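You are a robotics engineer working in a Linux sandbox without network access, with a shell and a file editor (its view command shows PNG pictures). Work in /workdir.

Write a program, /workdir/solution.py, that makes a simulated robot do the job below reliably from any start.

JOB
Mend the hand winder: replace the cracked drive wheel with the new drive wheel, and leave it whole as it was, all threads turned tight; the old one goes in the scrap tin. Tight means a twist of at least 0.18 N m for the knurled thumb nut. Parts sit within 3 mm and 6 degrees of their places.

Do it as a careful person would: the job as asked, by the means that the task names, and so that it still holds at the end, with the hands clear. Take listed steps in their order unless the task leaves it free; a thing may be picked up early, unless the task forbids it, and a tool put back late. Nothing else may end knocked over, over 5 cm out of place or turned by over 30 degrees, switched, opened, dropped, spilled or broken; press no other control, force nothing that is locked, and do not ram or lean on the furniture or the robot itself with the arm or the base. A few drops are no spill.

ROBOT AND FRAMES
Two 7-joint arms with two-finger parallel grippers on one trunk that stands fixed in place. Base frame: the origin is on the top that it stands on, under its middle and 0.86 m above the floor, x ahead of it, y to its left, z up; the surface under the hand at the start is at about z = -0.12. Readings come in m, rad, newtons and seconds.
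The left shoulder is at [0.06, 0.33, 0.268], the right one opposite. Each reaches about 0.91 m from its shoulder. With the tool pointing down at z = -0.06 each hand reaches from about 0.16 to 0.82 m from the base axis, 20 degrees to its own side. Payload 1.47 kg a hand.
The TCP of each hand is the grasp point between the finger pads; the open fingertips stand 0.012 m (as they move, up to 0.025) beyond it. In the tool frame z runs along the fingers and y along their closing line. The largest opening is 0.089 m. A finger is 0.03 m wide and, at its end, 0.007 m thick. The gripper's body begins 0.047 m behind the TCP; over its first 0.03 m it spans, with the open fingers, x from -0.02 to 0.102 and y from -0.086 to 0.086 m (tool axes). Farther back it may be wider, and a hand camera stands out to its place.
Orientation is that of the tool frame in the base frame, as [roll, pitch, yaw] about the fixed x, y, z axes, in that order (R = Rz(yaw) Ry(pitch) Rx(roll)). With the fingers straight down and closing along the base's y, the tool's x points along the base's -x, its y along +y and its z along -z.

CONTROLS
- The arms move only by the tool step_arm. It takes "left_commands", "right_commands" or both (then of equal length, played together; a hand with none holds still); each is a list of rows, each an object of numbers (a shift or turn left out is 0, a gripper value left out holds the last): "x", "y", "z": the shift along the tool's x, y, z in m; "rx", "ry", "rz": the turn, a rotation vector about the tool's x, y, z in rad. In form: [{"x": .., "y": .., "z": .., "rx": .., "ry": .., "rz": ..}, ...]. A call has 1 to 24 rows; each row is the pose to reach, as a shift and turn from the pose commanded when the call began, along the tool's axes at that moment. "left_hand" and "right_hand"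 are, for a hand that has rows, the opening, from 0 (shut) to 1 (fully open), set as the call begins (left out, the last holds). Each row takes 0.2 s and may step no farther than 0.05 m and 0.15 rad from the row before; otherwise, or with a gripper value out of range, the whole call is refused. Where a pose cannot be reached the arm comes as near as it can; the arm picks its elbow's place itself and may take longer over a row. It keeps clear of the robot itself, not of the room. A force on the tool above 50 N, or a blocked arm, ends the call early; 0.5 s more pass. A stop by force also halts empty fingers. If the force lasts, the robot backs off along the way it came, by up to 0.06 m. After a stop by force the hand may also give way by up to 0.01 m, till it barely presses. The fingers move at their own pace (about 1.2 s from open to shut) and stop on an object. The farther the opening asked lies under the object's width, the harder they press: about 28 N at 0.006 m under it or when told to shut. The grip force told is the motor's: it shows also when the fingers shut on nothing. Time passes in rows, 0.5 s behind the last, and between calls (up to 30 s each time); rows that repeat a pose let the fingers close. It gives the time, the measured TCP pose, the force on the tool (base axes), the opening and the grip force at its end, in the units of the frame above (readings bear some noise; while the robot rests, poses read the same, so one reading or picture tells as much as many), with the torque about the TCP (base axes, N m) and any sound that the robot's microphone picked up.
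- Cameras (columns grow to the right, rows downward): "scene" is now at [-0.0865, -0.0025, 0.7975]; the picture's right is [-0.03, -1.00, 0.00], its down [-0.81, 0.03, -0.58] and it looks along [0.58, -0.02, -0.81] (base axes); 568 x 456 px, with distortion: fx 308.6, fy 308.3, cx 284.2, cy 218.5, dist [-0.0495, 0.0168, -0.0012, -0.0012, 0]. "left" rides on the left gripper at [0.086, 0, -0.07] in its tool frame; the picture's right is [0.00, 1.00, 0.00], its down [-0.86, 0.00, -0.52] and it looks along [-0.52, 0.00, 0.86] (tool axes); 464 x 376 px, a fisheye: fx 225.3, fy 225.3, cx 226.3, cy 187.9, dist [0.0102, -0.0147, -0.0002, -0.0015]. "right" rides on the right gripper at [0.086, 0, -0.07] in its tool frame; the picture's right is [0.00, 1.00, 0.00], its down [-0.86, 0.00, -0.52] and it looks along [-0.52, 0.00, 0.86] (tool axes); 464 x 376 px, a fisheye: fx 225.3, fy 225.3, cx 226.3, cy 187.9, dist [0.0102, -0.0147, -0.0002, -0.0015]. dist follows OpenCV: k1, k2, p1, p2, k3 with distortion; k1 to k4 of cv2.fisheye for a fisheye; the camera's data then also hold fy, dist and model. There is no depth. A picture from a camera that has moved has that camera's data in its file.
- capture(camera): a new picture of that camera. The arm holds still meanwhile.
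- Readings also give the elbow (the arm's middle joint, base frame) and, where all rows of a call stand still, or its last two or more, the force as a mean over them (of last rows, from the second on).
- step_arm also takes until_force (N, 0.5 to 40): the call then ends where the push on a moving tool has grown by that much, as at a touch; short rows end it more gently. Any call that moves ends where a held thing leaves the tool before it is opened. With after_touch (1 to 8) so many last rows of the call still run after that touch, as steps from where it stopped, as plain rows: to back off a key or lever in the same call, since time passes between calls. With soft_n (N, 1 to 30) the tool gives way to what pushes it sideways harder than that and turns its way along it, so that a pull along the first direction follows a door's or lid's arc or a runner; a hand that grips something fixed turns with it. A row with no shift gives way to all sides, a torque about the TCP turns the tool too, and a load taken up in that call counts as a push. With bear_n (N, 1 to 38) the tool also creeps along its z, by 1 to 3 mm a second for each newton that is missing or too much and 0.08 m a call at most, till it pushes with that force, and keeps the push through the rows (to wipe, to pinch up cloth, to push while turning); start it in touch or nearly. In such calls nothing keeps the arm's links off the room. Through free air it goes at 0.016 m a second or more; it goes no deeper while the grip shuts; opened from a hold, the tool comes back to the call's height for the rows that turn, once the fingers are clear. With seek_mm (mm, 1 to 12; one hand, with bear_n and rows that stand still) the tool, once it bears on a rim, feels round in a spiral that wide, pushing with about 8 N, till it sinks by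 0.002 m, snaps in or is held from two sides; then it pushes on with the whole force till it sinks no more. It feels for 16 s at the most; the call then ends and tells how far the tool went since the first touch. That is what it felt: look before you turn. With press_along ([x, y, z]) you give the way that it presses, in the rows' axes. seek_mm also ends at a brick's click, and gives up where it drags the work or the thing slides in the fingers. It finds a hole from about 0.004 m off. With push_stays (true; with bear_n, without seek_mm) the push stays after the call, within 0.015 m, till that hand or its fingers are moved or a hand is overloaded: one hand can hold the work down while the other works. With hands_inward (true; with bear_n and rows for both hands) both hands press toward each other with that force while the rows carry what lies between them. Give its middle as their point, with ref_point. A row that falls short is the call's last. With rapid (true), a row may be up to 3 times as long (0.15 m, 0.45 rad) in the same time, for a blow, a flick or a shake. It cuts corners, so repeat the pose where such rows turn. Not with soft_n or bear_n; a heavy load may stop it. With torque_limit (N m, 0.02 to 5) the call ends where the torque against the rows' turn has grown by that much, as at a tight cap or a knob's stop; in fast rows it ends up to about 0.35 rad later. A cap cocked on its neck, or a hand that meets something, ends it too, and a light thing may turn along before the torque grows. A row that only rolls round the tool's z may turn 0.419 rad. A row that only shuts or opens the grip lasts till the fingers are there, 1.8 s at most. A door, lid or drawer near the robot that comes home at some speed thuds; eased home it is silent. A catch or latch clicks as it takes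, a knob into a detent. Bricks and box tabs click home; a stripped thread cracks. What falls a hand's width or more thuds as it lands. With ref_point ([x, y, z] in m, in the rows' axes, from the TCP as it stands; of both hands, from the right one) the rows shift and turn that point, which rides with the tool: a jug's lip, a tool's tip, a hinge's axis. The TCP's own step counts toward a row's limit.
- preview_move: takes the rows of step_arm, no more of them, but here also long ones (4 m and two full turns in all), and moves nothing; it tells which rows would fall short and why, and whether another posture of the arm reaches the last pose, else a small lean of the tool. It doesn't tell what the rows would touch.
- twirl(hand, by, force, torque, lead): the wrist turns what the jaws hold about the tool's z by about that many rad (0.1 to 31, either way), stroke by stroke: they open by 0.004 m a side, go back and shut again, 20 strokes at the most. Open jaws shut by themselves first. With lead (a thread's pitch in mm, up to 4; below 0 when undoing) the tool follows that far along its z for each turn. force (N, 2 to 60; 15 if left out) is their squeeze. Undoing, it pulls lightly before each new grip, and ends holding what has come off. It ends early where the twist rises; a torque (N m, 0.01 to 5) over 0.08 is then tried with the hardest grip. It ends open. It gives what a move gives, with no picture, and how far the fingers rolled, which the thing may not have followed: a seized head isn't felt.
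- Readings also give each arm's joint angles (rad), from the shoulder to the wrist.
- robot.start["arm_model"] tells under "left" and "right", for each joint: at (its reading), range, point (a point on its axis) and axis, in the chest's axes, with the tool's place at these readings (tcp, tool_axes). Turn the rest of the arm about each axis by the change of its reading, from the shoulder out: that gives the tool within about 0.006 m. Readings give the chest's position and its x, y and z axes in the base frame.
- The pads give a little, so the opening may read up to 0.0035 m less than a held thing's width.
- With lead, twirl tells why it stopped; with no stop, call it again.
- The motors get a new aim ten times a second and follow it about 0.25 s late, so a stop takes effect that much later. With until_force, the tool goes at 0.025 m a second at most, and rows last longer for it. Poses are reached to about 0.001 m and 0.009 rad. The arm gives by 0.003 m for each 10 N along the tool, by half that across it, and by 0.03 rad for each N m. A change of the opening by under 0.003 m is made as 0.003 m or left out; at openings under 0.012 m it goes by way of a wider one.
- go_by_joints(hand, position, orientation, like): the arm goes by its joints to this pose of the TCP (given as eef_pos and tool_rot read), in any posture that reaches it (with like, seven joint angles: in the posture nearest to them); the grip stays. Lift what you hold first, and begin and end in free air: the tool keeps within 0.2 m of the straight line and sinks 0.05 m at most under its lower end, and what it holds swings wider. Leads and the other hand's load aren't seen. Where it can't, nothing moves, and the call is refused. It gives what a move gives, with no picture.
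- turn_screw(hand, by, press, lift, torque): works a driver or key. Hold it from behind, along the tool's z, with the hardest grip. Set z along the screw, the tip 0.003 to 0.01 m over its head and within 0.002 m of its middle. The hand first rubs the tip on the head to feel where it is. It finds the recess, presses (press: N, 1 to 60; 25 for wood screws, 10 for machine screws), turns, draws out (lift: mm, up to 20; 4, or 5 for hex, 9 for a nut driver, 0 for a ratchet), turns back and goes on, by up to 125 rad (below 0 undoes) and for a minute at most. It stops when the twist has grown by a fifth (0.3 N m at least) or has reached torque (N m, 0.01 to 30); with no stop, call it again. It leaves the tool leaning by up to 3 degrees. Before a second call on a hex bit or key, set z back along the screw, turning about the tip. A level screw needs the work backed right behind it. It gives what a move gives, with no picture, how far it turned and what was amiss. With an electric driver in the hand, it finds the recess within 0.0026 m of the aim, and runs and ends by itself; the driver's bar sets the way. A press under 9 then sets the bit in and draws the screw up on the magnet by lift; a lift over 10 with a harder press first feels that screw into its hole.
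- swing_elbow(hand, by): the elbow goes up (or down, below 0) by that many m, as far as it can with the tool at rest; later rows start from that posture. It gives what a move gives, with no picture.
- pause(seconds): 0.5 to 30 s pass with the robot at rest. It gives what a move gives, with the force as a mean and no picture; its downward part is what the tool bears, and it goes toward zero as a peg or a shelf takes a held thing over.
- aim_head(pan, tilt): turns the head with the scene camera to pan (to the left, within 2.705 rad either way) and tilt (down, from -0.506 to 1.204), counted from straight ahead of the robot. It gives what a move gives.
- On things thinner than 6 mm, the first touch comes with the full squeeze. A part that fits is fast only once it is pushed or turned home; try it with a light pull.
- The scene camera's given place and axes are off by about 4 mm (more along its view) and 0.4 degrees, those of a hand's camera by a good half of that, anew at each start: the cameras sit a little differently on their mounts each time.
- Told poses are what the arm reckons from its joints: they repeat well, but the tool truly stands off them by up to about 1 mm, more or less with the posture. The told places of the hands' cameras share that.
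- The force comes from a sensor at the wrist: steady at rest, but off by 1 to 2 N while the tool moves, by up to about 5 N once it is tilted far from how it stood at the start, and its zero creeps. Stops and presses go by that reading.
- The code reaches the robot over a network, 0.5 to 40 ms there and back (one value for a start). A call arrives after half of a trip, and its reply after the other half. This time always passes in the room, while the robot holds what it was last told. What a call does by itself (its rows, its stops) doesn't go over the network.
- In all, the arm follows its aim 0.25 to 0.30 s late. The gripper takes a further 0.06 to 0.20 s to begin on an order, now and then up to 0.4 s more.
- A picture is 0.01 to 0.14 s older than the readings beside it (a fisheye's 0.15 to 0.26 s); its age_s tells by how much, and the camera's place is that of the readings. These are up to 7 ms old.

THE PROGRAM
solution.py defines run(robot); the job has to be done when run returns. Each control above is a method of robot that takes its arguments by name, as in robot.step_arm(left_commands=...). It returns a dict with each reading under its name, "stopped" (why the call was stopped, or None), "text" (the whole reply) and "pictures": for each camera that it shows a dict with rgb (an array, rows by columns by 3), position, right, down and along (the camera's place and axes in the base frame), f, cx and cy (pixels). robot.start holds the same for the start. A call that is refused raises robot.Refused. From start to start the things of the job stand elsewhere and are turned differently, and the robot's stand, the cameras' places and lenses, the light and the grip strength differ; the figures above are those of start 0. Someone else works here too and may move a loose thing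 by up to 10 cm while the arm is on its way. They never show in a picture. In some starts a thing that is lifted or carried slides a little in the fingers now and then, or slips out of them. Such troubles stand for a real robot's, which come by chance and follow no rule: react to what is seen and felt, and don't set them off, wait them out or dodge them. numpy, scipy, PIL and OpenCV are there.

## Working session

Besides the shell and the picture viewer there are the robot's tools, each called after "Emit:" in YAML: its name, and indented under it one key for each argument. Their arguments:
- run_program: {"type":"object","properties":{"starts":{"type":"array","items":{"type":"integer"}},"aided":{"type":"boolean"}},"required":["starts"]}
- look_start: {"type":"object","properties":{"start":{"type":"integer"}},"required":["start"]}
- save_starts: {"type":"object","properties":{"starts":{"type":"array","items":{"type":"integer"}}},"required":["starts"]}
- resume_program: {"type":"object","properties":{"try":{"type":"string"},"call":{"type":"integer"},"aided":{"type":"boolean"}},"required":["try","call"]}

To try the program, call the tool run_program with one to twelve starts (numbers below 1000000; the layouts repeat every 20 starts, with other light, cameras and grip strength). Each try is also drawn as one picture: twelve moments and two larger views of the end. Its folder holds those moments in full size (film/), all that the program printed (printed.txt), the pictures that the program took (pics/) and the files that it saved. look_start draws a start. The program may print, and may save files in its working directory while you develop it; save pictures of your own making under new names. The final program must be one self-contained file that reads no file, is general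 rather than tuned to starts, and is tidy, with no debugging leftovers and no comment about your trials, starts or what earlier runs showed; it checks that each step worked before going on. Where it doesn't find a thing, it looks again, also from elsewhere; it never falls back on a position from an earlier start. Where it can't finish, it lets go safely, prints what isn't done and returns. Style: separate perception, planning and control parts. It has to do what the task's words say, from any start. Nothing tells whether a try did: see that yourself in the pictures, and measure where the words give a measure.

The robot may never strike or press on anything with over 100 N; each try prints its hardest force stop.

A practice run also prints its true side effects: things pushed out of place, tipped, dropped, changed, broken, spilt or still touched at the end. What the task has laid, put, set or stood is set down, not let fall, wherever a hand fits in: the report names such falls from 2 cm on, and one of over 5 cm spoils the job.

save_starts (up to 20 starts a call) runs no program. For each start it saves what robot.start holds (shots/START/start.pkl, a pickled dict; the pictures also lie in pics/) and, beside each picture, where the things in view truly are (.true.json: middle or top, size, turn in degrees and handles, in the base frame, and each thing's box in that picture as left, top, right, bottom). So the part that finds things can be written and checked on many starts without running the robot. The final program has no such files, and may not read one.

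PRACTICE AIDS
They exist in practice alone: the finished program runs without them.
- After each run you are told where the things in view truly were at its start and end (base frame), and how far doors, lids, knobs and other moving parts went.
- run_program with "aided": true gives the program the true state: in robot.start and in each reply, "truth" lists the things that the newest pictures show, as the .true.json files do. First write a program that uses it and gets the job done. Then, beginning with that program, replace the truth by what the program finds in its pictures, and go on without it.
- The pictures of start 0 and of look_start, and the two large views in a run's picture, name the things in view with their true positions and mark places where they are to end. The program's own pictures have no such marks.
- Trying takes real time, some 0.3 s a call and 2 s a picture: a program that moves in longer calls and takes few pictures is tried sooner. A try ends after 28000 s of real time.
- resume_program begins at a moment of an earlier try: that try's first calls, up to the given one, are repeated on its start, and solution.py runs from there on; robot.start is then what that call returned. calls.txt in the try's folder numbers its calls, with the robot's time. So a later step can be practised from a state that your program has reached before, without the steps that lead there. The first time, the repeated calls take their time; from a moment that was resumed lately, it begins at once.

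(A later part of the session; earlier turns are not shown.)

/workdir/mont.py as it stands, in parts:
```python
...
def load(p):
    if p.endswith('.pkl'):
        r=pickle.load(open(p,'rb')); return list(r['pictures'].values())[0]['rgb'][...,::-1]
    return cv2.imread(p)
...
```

View /workdir/v/a.png

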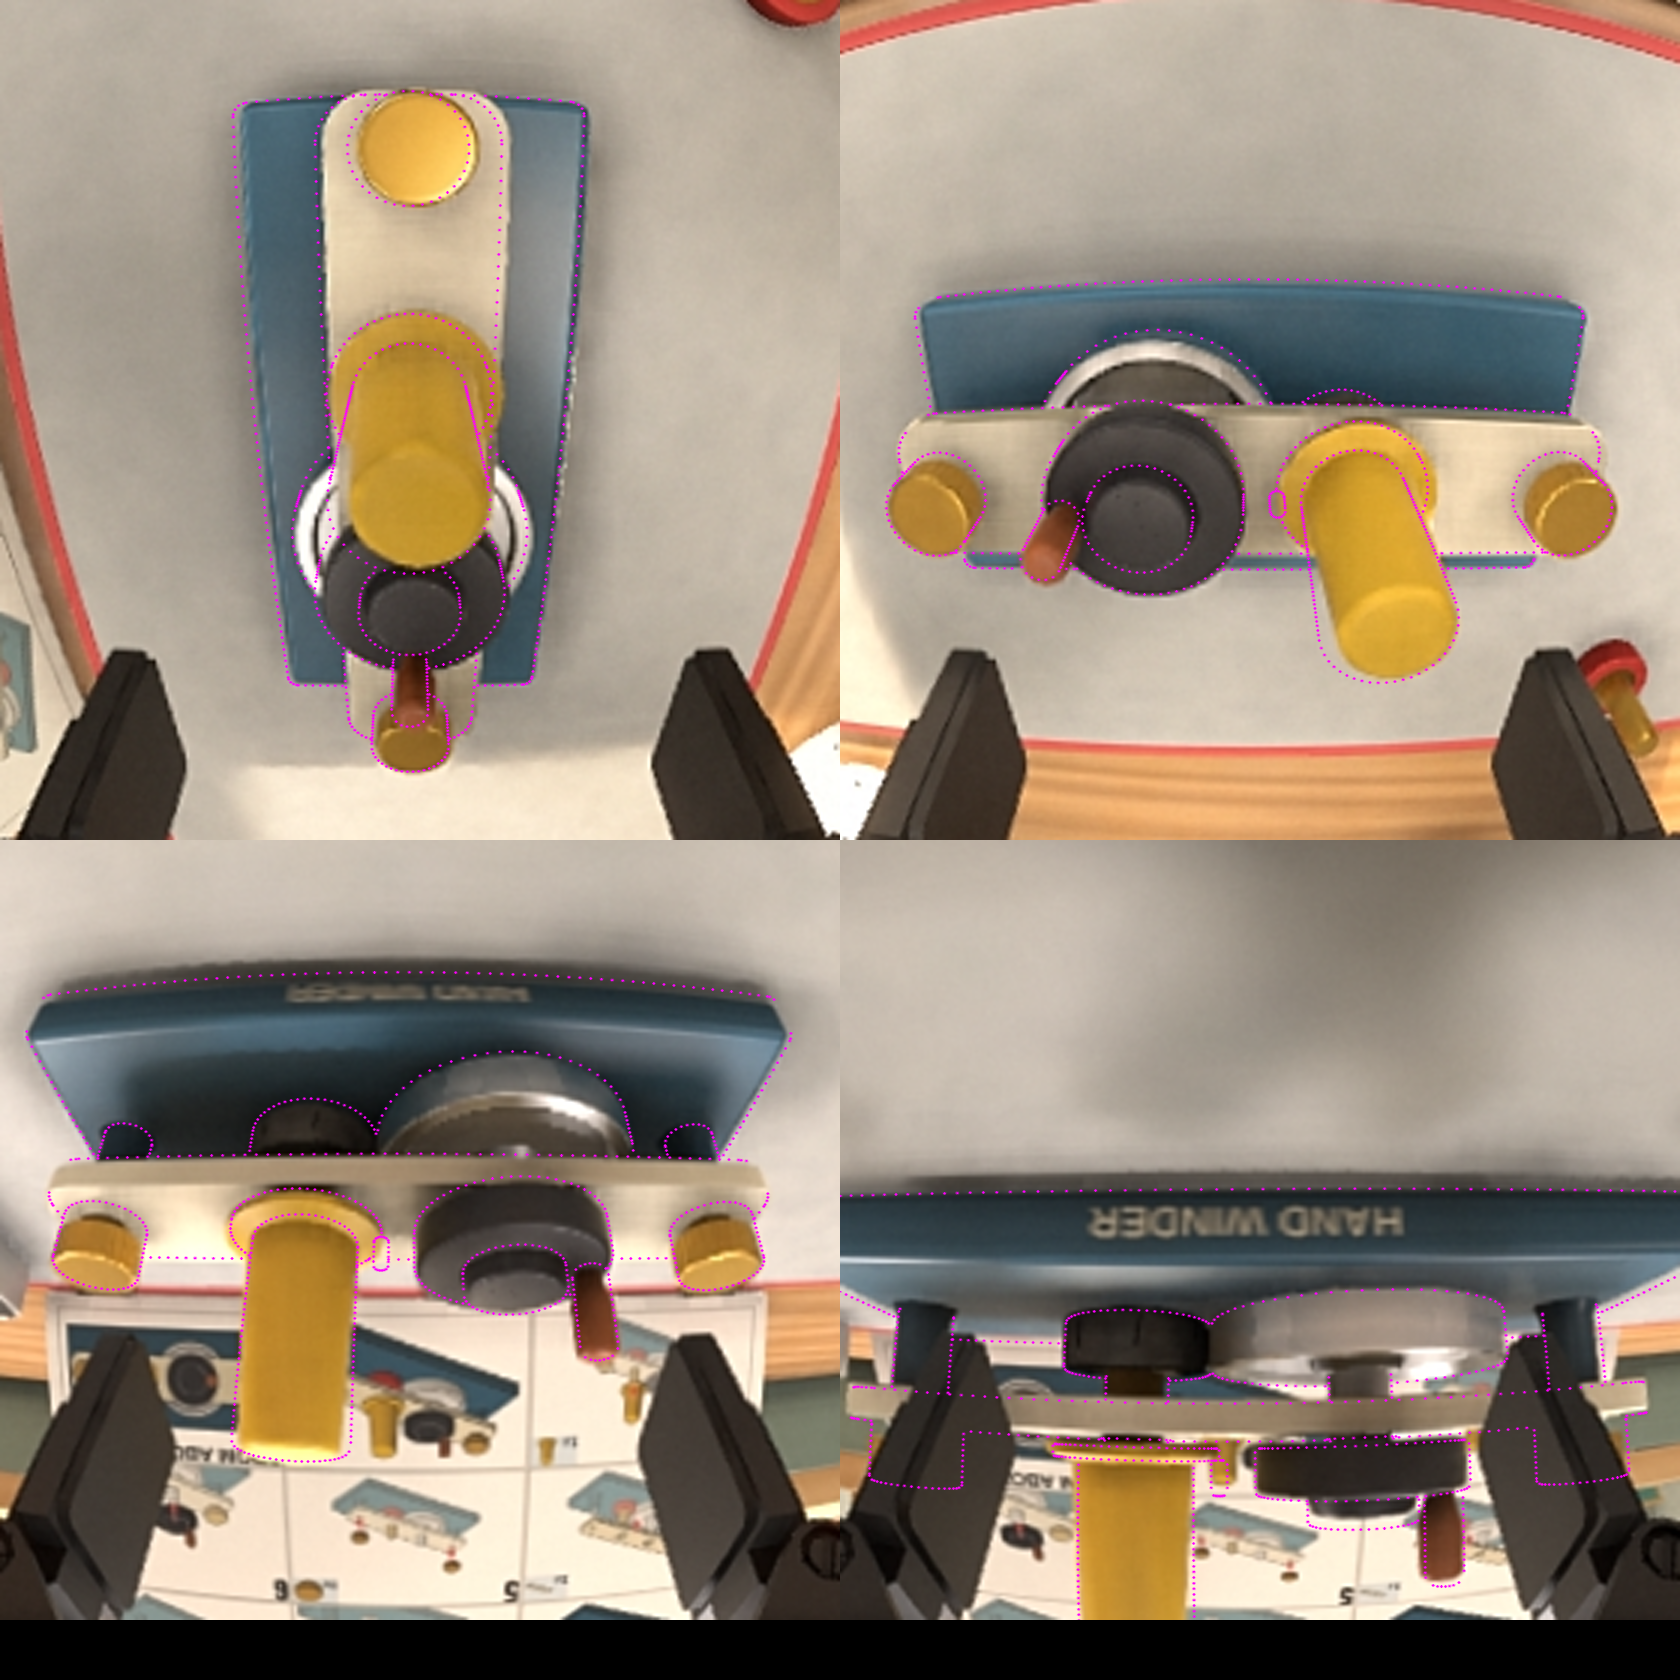

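```bash
cd /workdir; ls; cat src/a_head.py src/b_shapes.py src/c_cam.py
```

```text
exp1.py
exp2.py
exp3.py
exp4.py
exp5.py
exp6.py
exp7.py
exp8.py
explib.py
geo0.py
lm.py
mont.py
pics
runs
shots
solution.py
src
start0
summ.py
summ.txt
v
"""Mend the hand winder: swap its cracked drive wheel for the new one.

The winder comes apart in the reverse of its leaflet's order (core, crank, thumb nuts,
bridge plate, drive wheel) and goes together again in the leaflet's order.  The file has
five parts: shapes, perception, planning, control and the job itself.  Units are m, rad,
N and s; a pose is a 4 x 4 matrix in the base frame unless its name says otherwise.
"""
from dataclasses import dataclass, field

import cv2
import numpy as np
from scipy import ndimage
from scipy.spatial.transform import Rotation

UP = np.array([0.0, 0.0, 1.0])


def wrap(angle):
    return (angle + np.pi) % (2 * np.pi) - np.pi


def unit(v):
    return v / np.maximum(np.linalg.norm(v, axis=-1, keepdims=True), 1e-12)


def turn(rotvec):
    return Rotation.from_rotvec(rotvec).as_matrix()


def rotvec(matrix):
    return Rotation.from_matrix(matrix).as_rotvec()


def frame(position=(0, 0, 0), axes=None):
    pose = np.eye(4)
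    pose[:3, 3] = position
    if axes is not None:
        pose[:3, :3] = axes
    return pose


def upright(position, yaw=0.0):
    return frame(position, turn(UP * yaw))


def inverse(pose):
    return frame(-pose[:3, :3].T @ pose[:3, 3], pose[:3, :3].T)


def apply(pose, points):
    return np.asarray(points) @ pose[:3, :3].T + pose[:3, 3]


def shifted(pose, by):
    return frame(pose[:3, 3] + by, pose[:3, :3])


def nudged(pose, step):
    """The pose shifted by step[:3] and turned about its own origin by step[3:]."""
    return frame(pose[:3, 3] + step[:3], turn(step[3:]) @ pose[:3, :3])


def yaw_of(pose):
    return np.arctan2(pose[1, 0], pose[0, 0])


def lean_of(pose):
    return np.arccos(np.clip(pose[2, 2], -1, 1))


def apart(a, b):
    """Level distance between two poses."""
    return np.linalg.norm(a[:2, 3] - b[:2, 3])


# ======================================================================================
# Shapes
# ======================================================================================

@dataclass
class Solid:
    """An upright prism on a rounded rectangle; with no `half` sizes it is a cylinder."""
    colour: str
    radius: float
    bottom: float
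    top: float
    fillet: float = 0.001
    at: tuple = (0.0, 0.0)
    half: tuple = None
    holes: tuple = ()      # (x, radius) of round holes on the prism's middle line

    def outline(self):
        """Points round the prism and its holes, each with the normal of its wall."""
        straight = np.array(self.half) - self.radius if self.half else np.zeros(2)
        count = int(np.clip(self.radius / 0.0012, 4, 18)) * 4
        angles = (np.arange(count) + 0.5) * 2 * np.pi / count
        normals = [np.c_[np.cos(angles), np.sin(angles)]]
        points = [normals[0] * self.radius + np.sign(normals[0]) * straight]
        for k in (0, 1) if self.half else ():
            n = max(2, round(straight[1 - k] / 0.0015))
            for side in (-1, 1):
                wall, run = np.eye(2)[k] * side, np.eye(2)[1 - k] * straight[1 - k]
                points.append(wall * self.half[k] + np.outer(np.linspace(-1, 1, n), run))
                normals.append(np.tile(wall, (n, 1)))
        fillets = [np.full(sum(map(len, points)), self.fillet)]
        for x, radius in self.holes:
            points.append([x, 0] + normals[0][::2] * radius)
            normals.append(-normals[0][::2])
            fillets.append(np.zeros(len(points[-1])))
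        return np.vstack(points) + self.at, np.vstack(normals), np.concatenate(fillets)

    def contour(self, eye):
        """Where the prism's surface turns away from the eye: points and outward normals."""
        xy, wall, fillet = self.outline()
        facing = np.sum(wall * (eye[:2] - xy), axis=1) > 0
        wall = np.c_[wall, np.zeros(len(wall))]
        points, normals = [], []
        for z, way in ((self.top, 1), (self.bottom, -1)):
            on = facing != (way * (eye[2] - z) > 0)
            rim = np.c_[xy[on], np.full(on.sum(), z)]
            between, f = wall[on] + way * UP, fillet[on, None]
            out = unit(np.cross(np.cross(UP, wall[on]), rim - eye))
            out *= np.sign(np.sum(out * between, axis=1, keepdims=True))
            points.append(rim + f * (out - between))
            normals.append(out)
        to_eye = eye[:2] - self.at
        if not self.half and np.linalg.norm(to_eye) > 1.1 * self.radius:
            zs = np.arange(self.bottom + self.fillet, self.top - self.fillet, 0.0015)
            for side in (-1, 1):
                a = np.arctan2(*to_eye[::-1]) + side * np.arccos(self.radius / np.linalg.norm(to_eye))
                out = np.array([np.cos(a), np.sin(a), 0])
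                points.append([*self.at, 0] + out * self.radius + np.outer(zs, UP))
                normals.append(np.tile(out, (len(zs), 1)))
        return np.vstack(points), np.vstack(normals)

    def hit(self, eye, rays):
        """How far along each ray from the eye the prism begins; infinite on a miss."""
        eye = eye - [*self.at, 0]
        rays = np.where(np.abs(rays) < 1e-9, 1e-9, rays)

        def between(k, low, high):
            a, b = (low - eye[k]) / rays[:, k], (high - eye[k]) / rays[:, k]
            return np.minimum(a, b), np.maximum(a, b)

        spans = [between(2, self.bottom, self.top)]
        if self.half:
            spans += [between(k, -self.half[k], self.half[k]) for k in (0, 1)]
        else:
            level = np.sum(rays[:, :2] ** 2, axis=1)
            middle = -(rays[:, :2] @ eye[:2]) / level
            reach = middle ** 2 - (eye[:2] @ eye[:2] - self.radius ** 2) / level
            reach = np.sign(reach) * np.sqrt(np.abs(reach))
            spans.append((middle - reach, middle + reach))
        near, far = np.max([s[0] for s in spans], axis=0), np.min([s[1] for s in spans], axis=0)
        solid = (near < far) & (near > 0)
        for x, radius in self.holes:
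            ends = [eye[:2] + rays[:, :2] * t[:, None] - [x, 0] for t in (near, far)]
            solid &= np.maximum(*(np.linalg.norm(e, axis=1) for e in ends)) > radius
        return np.where(solid, near, np.inf)


# ======================================================================================
# Perception
# ======================================================================================

class View:
    """One picture, with its lens and the pose of the camera that took it."""

    def __init__(self, picture, tool=None, gap=None):
        self.rgb = picture["rgb"].astype(np.float32)
        self.focal = np.array([picture["f"], picture.get("fy", picture["f"])])
        self.middle = np.array([picture["cx"], picture["cy"]])
        self.dist = np.array(picture.get("dist", np.zeros(5)), float)
        self.fisheye = picture.get("model") == "fisheye"
        axes = np.column_stack([picture[k] for k in ("right", "down", "along")])
        self.told = frame(picture["position"], turn(rotvec(axes)))
        self.pose, self.tool, self.gap = self.told, tool, gap

    def remount(self, mount):
        """Correct a hand camera's pose by the error of its mount (in the tool's frame)."""
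        self.pose = self.tool @ mount @ inverse(self.tool) @ self.told
        return self

    @property
    def eye(self):
        return self.pose[:3, 3]

    def project(self, points):
        local = (np.asarray(points) - self.eye) @ self.pose[:3, :3]
        if self.fisheye:
            off_axis = np.maximum(np.linalg.norm(local[..., :2], axis=-1), 1e-9)
            angle = np.arctan2(off_axis, local[..., 2])
            bent = angle * np.polyval([*self.dist[3::-1], 1], angle ** 2)
            return local[..., :2] * (bent / off_axis)[..., None] * self.focal + self.middle
        x, y = (np.clip(local[..., k] / np.maximum(local[..., 2], 1e-6), -2, 2) for k in (0, 1))
        k1, k2, p1, p2, k3 = self.dist
        r2 = x * x + y * y
        scale = np.polyval([k3, k2, k1, 1], r2)
        return np.stack([x * scale + 2 * p1 * x * y + p2 * (r2 + 2 * x * x),
                         y * scale + 2 * p2 * x * y + p1 * (r2 + 2 * y * y)], -1) * self.focal + self.middle

    def rays(self, pixels):
        flat = (np.asarray(pixels, float).reshape(-1, 2) - self.middle) / self.focal
        if self.fisheye:
            bent = np.maximum(np.linalg.norm(flat, axis=1), 1e-9)
            angle = bent
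            for _ in range(4):
                angle = bent / np.polyval([*self.dist[3::-1], 1], angle ** 2)
            local = np.c_[flat * (np.sin(angle) / bent)[:, None], np.cos(angle)]
        else:
            flat = cv2.undistortPoints(flat[:, None], np.eye(3), self.dist)[:, 0]
            local = unit(np.c_[flat, np.ones(len(flat))])
        return local @ self.pose[:3, :3].T

    def on_level(self, pixels, z):
        rays = self.rays(pixels)
        return self.eye + rays * ((z - self.eye[2]) / np.minimum(rays[:, 2], -1e-3))[:, None]

    def shows(self, pixels):
        """Which pixels lie well inside the picture, and off the gripper's own body."""
        rows, columns = self.rgb.shape[:2]
        inside = np.all((pixels > 4) & (pixels < [columns - 5, rows - 5]), axis=-1)
        if self.fisheye:
            flat = (pixels - self.middle) / self.focal
            inside &= (np.linalg.norm(flat, axis=-1) < 0.98) & (flat[..., 1] < 0.53)
        return inside

    def sample(self, image, pixels):
        """The image's values at pixel places given in an array of any shape."""
        places = np.moveaxis(pixels[..., ::-1], -1, 0)
        planes = np.moveaxis(np.atleast_3d(image), -1, 0)
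        return np.stack([ndimage.map_coordinates(p, places, order=1, mode="nearest") for p in planes], -1)
```

```bash
cd /workdir; cat geo0.py; cat lm.py; cat src/dc.py
```

```text
import pickle,glob
for f in ['a_head','b_shapes','c_cam']: exec(open(f'src/{f}.py').read())
from lm import grid,tile
G=dict(
base=[Solid('blue',0.004,0,0.016,0.002,half=(0.1075,0.05))]+[Solid('blue',0.008,0.016,0.040,at=(s*0.09,0)) for s in(-1,1)]+[Solid('steel',0.003,0.040,0.057,at=(s*0.09,0)) for s in(-1,1)]+[Solid('steel',0.004,0.018,0.045,at=(-0.0285,0)),Solid('steel',0.011,0.016,0.018,0.0003,at=(-0.0285,0))],
fly=[Solid('steel',0.038,0,0.013),Solid('steel',0.008,0.013,0.047)],
wheel=[Solid('red',0.019,0,0.013),Solid('brass',0.008,0.013,0.052)],
plate=[Solid('cream',0.012,0,0.008,0.0005,half=(0.104,0.022),holes=((-0.09,0.0037),(0.09,0.0037),(-0.0285,0.0088),(0.0285,0.0088)))],
nut=[Solid('brass',0.013,0,0.016)],
crank=[Solid('dark',0.027,0,0.012),Solid('dark',0.014,0.012,0.020),Solid('brown',0.005,0.012,0.038,0.003,at=(0.021,0))],
core=[Solid('yellow',0.021,0,0.003,0.0005),Solid('yellow',0.0145,0.003,0.062,0.002),Solid('yellow',0.002,0.003,0.012,at=(0.021,0))])
SEAT=dict(base=('base',0,0),fly=('fly',0.0285,0.018),old=('wheel',-0.0285,0.018),plate=('plate',0,0.040),nut0=('nut',0.09,0.048),nut1=('nut',-0.09,0.048),crank=('crank',0.0285,0.05),core=('core',-0.0285,0.05))
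def contours(view,bodies):
    out=[]
    for solids,pose in bodies:
        eye=apply(inverse(pose),view.eye)
        for s in solids:
            P,N=s.contour(eye); P=apply(pose,P); N=N@pose[:3,:3].T
            d=P+N*0.0004-view.eye; L=np.linalg.norm(d,axis=1); vis=np.ones(len(P),bool)
            for so2,p2 in bodies:
                e2=apply(inverse(p2),view.eye); r2=(d/L[:,None])@p2[:3,:3]
                for s2 in so2:
                    if s2 is s and p2 is pose and not s.holes: continue
                    vis&=s2.hit(e2,r2)>L-0.001
            out.append(P[vis])
    return np.vstack(out)
def draw(view,bodies,sc=3,crop=(90,10,370,290)):
    im=tile(view.rgb.astype(np.uint8),'',sc,crop)
    for u in view.project(contours(view,bodies)):
        q=(u-crop[:2]+0.5)*sc-0.5; cv2.circle(im,(int(q[0]*16),int(q[1]*16)),12,(255,0,255),-1,cv2.LINE_AA,4)
    return im
if __name__=='__main__':
    L={e['name']:e for e in pickle.load(open('runs/012_start6/log.pkl','rb'))}
    W=upright([0.332,0.1,0.008],np.pi/2)
    b=[(G[k],W@frame([u,0,z])) for k,u,z in SEAT.values()]
    ims=[draw(View(L[n]['pic']),b) for n in ['calA_0','calA_r2']]
    W=upright([0.382,0.1,0.008],np.pi/2)
    b=[(G[k],W@frame([u,0,z])) for k,u,z in SEAT.values()]
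    ims+=[draw(View(pickle.load(open(f'runs/003_start2/{n}.pkl','rb'))['pictures']['left']),b,3,(90,60,370,320)) for n in ['w2','w3']]
    grid(ims,2,'v/a.png')
import sys,pickle,numpy as np,cv2
def grid(ims,cols,out):
    h=max(i.shape[0] for i in ims);w=max(i.shape[1] for i in ims)
    ims=[cv2.copyMakeBorder(i,0,h-i.shape[0],0,w-i.shape[1],0) for i in ims]
    while len(ims)%cols: ims.append(np.zeros_like(ims[0]))
    cv2.imwrite(out,np.vstack([np.hstack(ims[i:i+cols]) for i in range(0,len(ims),cols)]))
def tile(rgb,label,scale=1,crop=None):
    im=np.ascontiguousarray(rgb[...,::-1])
    if crop: im=im[crop[1]:crop[3],crop[0]:crop[2]]
    im=cv2.resize(im,None,fx=scale,fy=scale,interpolation=cv2.INTER_CUBIC if scale>1 else cv2.INTER_AREA)
    cv2.putText(im,label,(4,14),0,0.45,(0,200,0),1); return im
if __name__=='__main__':
    runs=sys.argv[1].split(','); names=sys.argv[2].split(','); sc=float(sys.argv[3]); ims=[]
    for r in runs:
        L={e['name']:e for e in pickle.load(open(f'runs/{r}/log.pkl','rb'))}
        for n in names: ims.append(tile(L[n]['pic']['rgb'],r+' '+n,sc*464/L[n]['pic']['rgb'].shape[1]))
    grid(ims,int(sys.argv[4]) if len(sys.argv)>4 else len(names),'v/a.png')
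import numpy as np, pickle
from scipy.spatial.transform import Rotation as Rot
def rz(a): return Rot.from_euler('z',a).as_matrix()
def ry(a): return Rot.from_euler('y',a).as_matrix()
def wrap(a): return (a+np.pi)%(2*np.pi)-np.pi
FLIP=np.diag([1.,-1,-1])
def down(yaw,pitch=0): return rz(yaw)@FLIP@ry(pitch)
LOG=[]
class Arm:
    def __init__(s,robot,hand,st):
        s.r=robot;s.h=hand;s.st=st; s.sync()
        m=robot.start['arm_model'][hand]
        s.sh=np.array(m['point'][0])+robot.start['chest position']; s.sg=np.sign(m['axis'][6][2])
    def sync(s): s.cp=s.p;s.cR=s.R
    def upd(s,r): s.st.update(r); return s.st
    def g(s,k): return s.st[s.h+'_'+k]
    @property
    def p(s): return np.array(s.g('eef_pos'))
    @property
    def R(s): return Rot.from_euler('xyz',s.g('tool_rot')).as_matrix()
    @property
    def rho(s): return s.sg*s.g('joint angles')[6]
    def az(s,p): return np.arctan2(p[1]-s.sh[1],p[0]-s.sh[0])
    def play(s,poses,grip=None,**kw):
        for i in range(0,len(poses),24):
            ch=poses[i:i+24]
            rows=[dict(zip(['x','y','z','rx','ry','rz'],map(float,np.r_[s.cR.T@(p-s.cp),Rot.from_matrix(s.cR.T@R).as_rotvec()]))) for p,R in ch]
            a={s.h+'_commands':rows}
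            if grip is not None: a[s.h+'_hand']=float(min(1,grip/0.0888))
            r=s.upd(s.r.step_arm(**a,**kw))
            s.cp,s.cR=ch[-1]
            if r['stopped']:
                s.sync()
                if 'as was asked' not in r['stopped']: print('STOP',s.h,r['time'],r['stopped'])
                return r
        return r
    def line(s,p0,R0,p,R,step=0.04,turn=None):
        if turn is None: turn=0
        rv=Rot.from_matrix(R0.T@rz(-turn)@R).as_rotvec()
        n=max(1,int(np.ceil(max(np.linalg.norm(p-p0)/step,(np.linalg.norm(rv)+abs(turn))/0.14))))
        return [(p0+(p-p0)*k/n,rz(turn*k/n)@R0@Rot.from_rotvec(rv*k/n).as_matrix()) for k in range(1,n+1)]
    def go(s,p,R=None,step=0.04,hold=0,**kw):
        p=np.array(p,float); R=s.cR if R is None else R
        return s.play(s.line(s.cp,s.cR,p,R,step)+[(p,R)]*hold,**kw)
    def roll(s,a,hold=0,**kw):
        n=int(np.ceil(abs(a)/0.41))
        po=[(s.cp,s.cR@rz(a*k/n)) for k in range(1,n+1)]
        return s.play(po+po[-1:]*hold,**kw)
    def travel(s,p,R,z,**kw):
        p=np.array(p,float)
        if s.cp[2]<z-0.002: s.go([*s.cp[:2],z])
        yaw=np.arctan2(R[1,0],R[0,0]); y0=np.arctan2(s.cR[1,0],s.cR[0,0])
        rho=wrap(yaw-s.az(p)); want=rho-s.rho+wrap(s.az(p)-s.az(s.cp)); turn=want+wrap(yaw-y0-want)
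        if abs(rho-s.rho)>0.7 and abs(turn)>0.7 and s.cR[2,2]<-0.99:
            s.roll(-(rho-s.rho))
            y1=np.arctan2(s.cR[1,0],s.cR[0,0]); turn=wrap(yaw-y1)
        top=np.array([*p[:2],max(z,p[2])])
        return s.play(s.line(s.cp,s.cR,top,R,turn=turn)+s.line(top,R,p,R)+[(p,R)],**kw)
    def grip(s,gap): return s.play([(s.cp,s.cR)],grip=gap)
    def cap(s,name,cam=None):
        r=s.upd(s.r.capture(camera=cam or s.h)); c=cam or s.h
        LOG.append(dict(name=name,cam=c,pic=r['pictures'][c],p=s.p,R=s.R,gap=s.g('finger_gap'),truth=r.get('truth'),time=r['time'],cp=s.cp))
        for t in r.get('truth',[]):
            if 'centre' in t and 'size' in t: s.st.setdefault('T',{})[t['name']]=t
        return r
def run(robot):
    try: main(robot)
    finally: pickle.dump(LOG,open('log.pkl','wb'))
def main(robot):
    st=dict(robot.start); st['T']={t['name']:t for t in st['truth'] if 'centre' in t and 'size' in t}; T=st['T']
    L=Arm(robot,'left',st);Rr=Arm(robot,'right',st)
    W=np.array(T['winder base']['centre']); z0=T['winder base']['foot_top_z'][0]; sg=np.sign(W[1])
    U=np.array([0,sg,0.]); V=np.array([-sg,0,0.]); O=np.array([*W[:2],z0]); Z=np.array([0,0,1.])
    A,B=(L,Rr) if sg>0 else (Rr,L)
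    def rest(a,first=False):
        s=1 if a.h=='left' else -1
        a.travel([0.36,s*0.48,z0+0.36],down(-s*np.pi/2),z0+0.36 if first else z0+0.3)
    rest(L,True);rest(Rr,True)
    A.cap('scene0','scene')
    d=O-[-0.087,0,0.8]; robot.aim_head(pan=float(np.arctan2(d[1],d[0])),tilt=float(min(1.2,np.arctan2(-d[2],np.hypot(d[0],d[1])))))
    A.cap('scene1','scene')
    yaw=np.arctan2(-U[1],-U[0]); R=down(yaw)
    def calib(a,tag):
        a.travel(O+Z*0.22,R,z0+0.3); a.cap(tag+'_hi')
        a.go(O+Z*0.145,hold=1); a.cap(tag+'_0')
        r0=a.rho; done=0
        for k,rho in enumerate([-2.4,-0.8,0.8,2.4]):
            a.roll(-(rho-a.rho),hold=1); a.cap(f'{tag}_r{k}')
        a.roll(-(r0-a.rho)); a.go(O+Z*0.145,R)
    calib(A,'calA')
    core=O-U*0.0285
    A.go(core+Z*0.16,grip=0.0,hold=5); A.cap('shut'); A.go(core+Z*0.145); r=A.go(core+Z*0.13,step=0.001,until_force=2); print('touch core',A.p-O,A.g('contact_force'))
    def fine(a,p,tag):
        for k in range(3):
            e=a.p-p; print('   fine',tag,k,np.round(e*1e3,1))
            if k<2: a.go(a.cp-e*(1.0 if tag[0]=='c' else 0.6))
    def pick(a,name,p,R,h,w,tag):
        a.travel(p+Z*(h+0.06),R,z0+0.15,grip=w+0.02); a.cap(tag+'_look')
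        t=T[name]; q=np.array([*t['centre'][:2],p[2]])
        if np.linalg.norm(q-p)>0.004: print('MOVED',name,q-p,t['tilt']); p=q; a.go(p+Z*(h+0.06),hold=1); a.cap(tag+'_look2')
        a.go(p+Z*h,hold=1); fine(a,p+Z*h,tag); a.cap(tag+'_at'); a.grip(0); a.cap(tag+'_grip')
        print('gripped',tag,a.g('finger_gap'),a.g('grip_force'),a.g('contact_force')); rel(a,name)
        a.go(a.cp+Z*0.03,step=0.01); a.go([*a.cp[:2],z0+0.15]); a.cap(tag+'_up'); rel(a,name)
    def rel(a,name):
        t=T[name]; print('    rel',name,np.round(a.R.T@(np.array(t['centre'])-a.p)*1e3,1),t['yaw'],t['tilt'],a.g('finger_gap'),st['time'])
    def put(a,name,p,R,h,w,tag):
        a.travel(p+Z*(h+0.012),R,z0+0.15); a.cap(tag+'_over'); rel(a,name)
        a.go(p+Z*(h-0.006),step=0.003,until_force=3); print('put',tag,np.round(a.p-p-Z*h,4)); a.grip(w+0.02); a.go([*a.cp[:2],z0+0.15],hold=1); a.cap(tag+'_left')
    s1=O+U*0.25+V*0.03; s2=O+U*0.17+V*0.03
    A.go(core+Z*0.16,grip=0.05)
    pick(A,'winding core',core+Z*0.05,R,0.048,0.029,'core'); put(A,'winding core',s1,R,0.048,0.029,'core')
    pick(A,'hand crank',O+U*0.0285+Z*0.05,R,0.024,0.054,'krank'); put(A,'hand crank',s2,R,0.024,0.054,'krank')
    for k,s in enumerate([1,-1]):
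        A.travel(O+U*0.09*s+Z*0.12,R,z0+0.12,grip=0.04); A.cap(f'nut{k}_look'); A.go(O+U*0.09*s+Z*0.077,hold=1); A.cap(f'nut{k}_at')
    A.go(A.cp+Z*0.06)
    pick(A,'hand crank',s2,R,0.024,0.054,'krank2'); put(A,'hand crank',s2+V*0.02,R,0.024,0.054,'krank2')
    pick(A,'winding core',s1,R,0.048,0.029,'core2'); put(A,'winding core',s1+V*0.02,R,0.048,0.029,'core2')
    A.go(A.cp+Z*0.05,grip=0.09); rest(A)
    calib(B,'calB')
    tin=np.array([*T['scrap tin']['centre'][:2],z0])
    B.travel(tin+Z*0.15,R,z0+0.15); B.cap('tin')
    w=np.array([*T['drive wheel']['centre'][:2],z0]); dist=np.linalg.norm((w-B.sh)[:2]); print('wheel dist',dist)
    Rw=down(B.az(w),0.25) if dist>0.66 else down(B.az(w))
    print('tool z',Rw[:,2])
    pick(B,'drive wheel',w,Rw,0.050,0.03,'wheel'); put(B,'drive wheel',O-U*0.19+V*0.03,Rw,0.050,0.03,'wheel')
    rest(B); A.cap('scene2','scene')
```

```bash
cd /workdir; python3 lm.py 012_start0,012_start3,012_start6,012_start13 scene1,calA_0,krank_look,nut0_look 1; python3 - <<'E'
import pickle
L=pickle.load(open('runs/012_start6/log.pkl','rb'))
print([e['name'] for e in L])
e=L[3]
for t in e['truth']: print(t)
print({k:v for k,v in e['pic'].items() if k!='rgb'})
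E
```

```text
['scene0', 'scene1', 'calA_hi', 'calA_0', 'calA_r0', 'calA_r1', 'calA_r2', 'calA_r3', 'shut', 'core_look', 'core_at', 'core_grip', 'core_up', 'core_over', 'core_left', 'krank_look', 'krank_at', 'krank_grip', 'krank_up', 'krank_over', 'krank_left', 'nut0_look', 'nut0_at', 'nut1_look', 'nut1_at', 'krank2_look', 'krank2_at', 'krank2_grip', 'krank2_up', 'krank2_over', 'krank2_left', 'core2_look', 'core2_at', 'core2_grip', 'core2_up', 'core2_over', 'core2_left', 'calB_hi', 'calB_0', 'calB_r0', 'calB_r1', 'calB_r2', 'calB_r3', 'tin', 'wheel_look', 'wheel_at', 'wheel_grip', 'wheel_up', 'wheel_over', 'wheel_left', 'scene2']
{'name': 'large flywheel', 'centre': [0.332, 0.129, 0.05], 'size': [0.076, 0.076, 0.047], 'yaw': -90.0, 'tilt': 0, 'foot_top_z': [0.026, 0.073]}
{'name': 'drive wheel', 'centre': [0.214, -0.068, 0.034], 'size': [0.038, 0.038, 0.052], 'yaw': -103.0, 'tilt': 0, 'foot_top_z': [0.008, 0.06]}
{'name': 'bridge plate', 'centre': [0.332, 0.1, 0.052], 'size': [0.208, 0.044, 0.008], 'yaw': -90.0, 'tilt': 0, 'foot_top_z': [0.048, 0.056]}
{'name': 'winding core', 'centre': [0.332, 0.072, 0.089], 'size': [0.044, 0.042, 0.062], 'yaw': -90.0, 'tilt': 0, 'foot_top_z': [0.058, 0.12]}
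{'name': 'knurled thumb nut', 'centre': [0.332, 0.19, 0.064], 'size': [0.026, 0.026, 0.016], 'yaw': -90.0, 'tilt': 0, 'foot_top_z': [0.056, 0.072]}
{'name': 'knurled thumb nut', 'centre': [0.332, 0.01, 0.064], 'size': [0.026, 0.026, 0.016], 'yaw': -90.0, 'tilt': 0, 'foot_top_z': [0.056, 0.072]}
{'name': 'hand crank', 'centre': [0.332, 0.129, 0.077], 'size': [0.054, 0.054, 0.038], 'yaw': -90.0, 'tilt': 0, 'foot_top_z': [0.058, 0.096]}
{'name': 'scrap tin', 'top': [0.407, -0.15, 0.012], 'size': [0.096, 0.096], 'yaw': -90.0}
{'name': 'winder base', 'centre': [0.332, 0.1, 0.037], 'size': [0.215, 0.1, 0.057], 'yaw': -90.0, 'tilt': 0, 'foot_top_z': [0.008, 0.065]}
{'name': 'mending board', 'centre': [0.322, 0.1, 0.004], 'size': [0.64, 0.32, 0.008], 'yaw': -90.0, 'tilt': 0, 'foot_top_z': [0.0, 0.008]}
{'name': 'hand winder leaflet', 'centre': [0.595, 0.074, 0.133], 'size': [0.42, 0.193, 0.265], 'yaw': -89.0, 'tilt': 0, 'foot_top_z': [0.0, 0.265]}
{'name': 'scrap tin', 'centre': [0.407, -0.15, 0.022], 'size': [0.11, 0.11, 0.028], 'yaw': -90.0, 'tilt': 0, 'foot_top_z': [0.008, 0.036]}
{'name': 'napkin tray', 'centre': [0.327, 0.525, 0.02], 'size': [0.175, 0.35, 0.04], 'yaw': -90.0, 'tilt': 0, 'foot_top_z': [0.0, 0.04]}
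{'position': array([0.3317, 0.0143, 0.2234]), 'right': array([-1.0e+00,  2.1e-03,  9.0e-04]), 'down': array([0.0022, 0.8561, 0.5169]), 'along': array([ 3.000e-04,  5.169e-01, -8.561e-01]), 'f': 225.3, 'cx': 226.3, 'cy': 187.9, 'fy': 225.3, 'dist': array([ 0.0102, -0.0147, -0.0002, -0.0015]), 'model': 'fisheye', 'age_s': 0.181}
```

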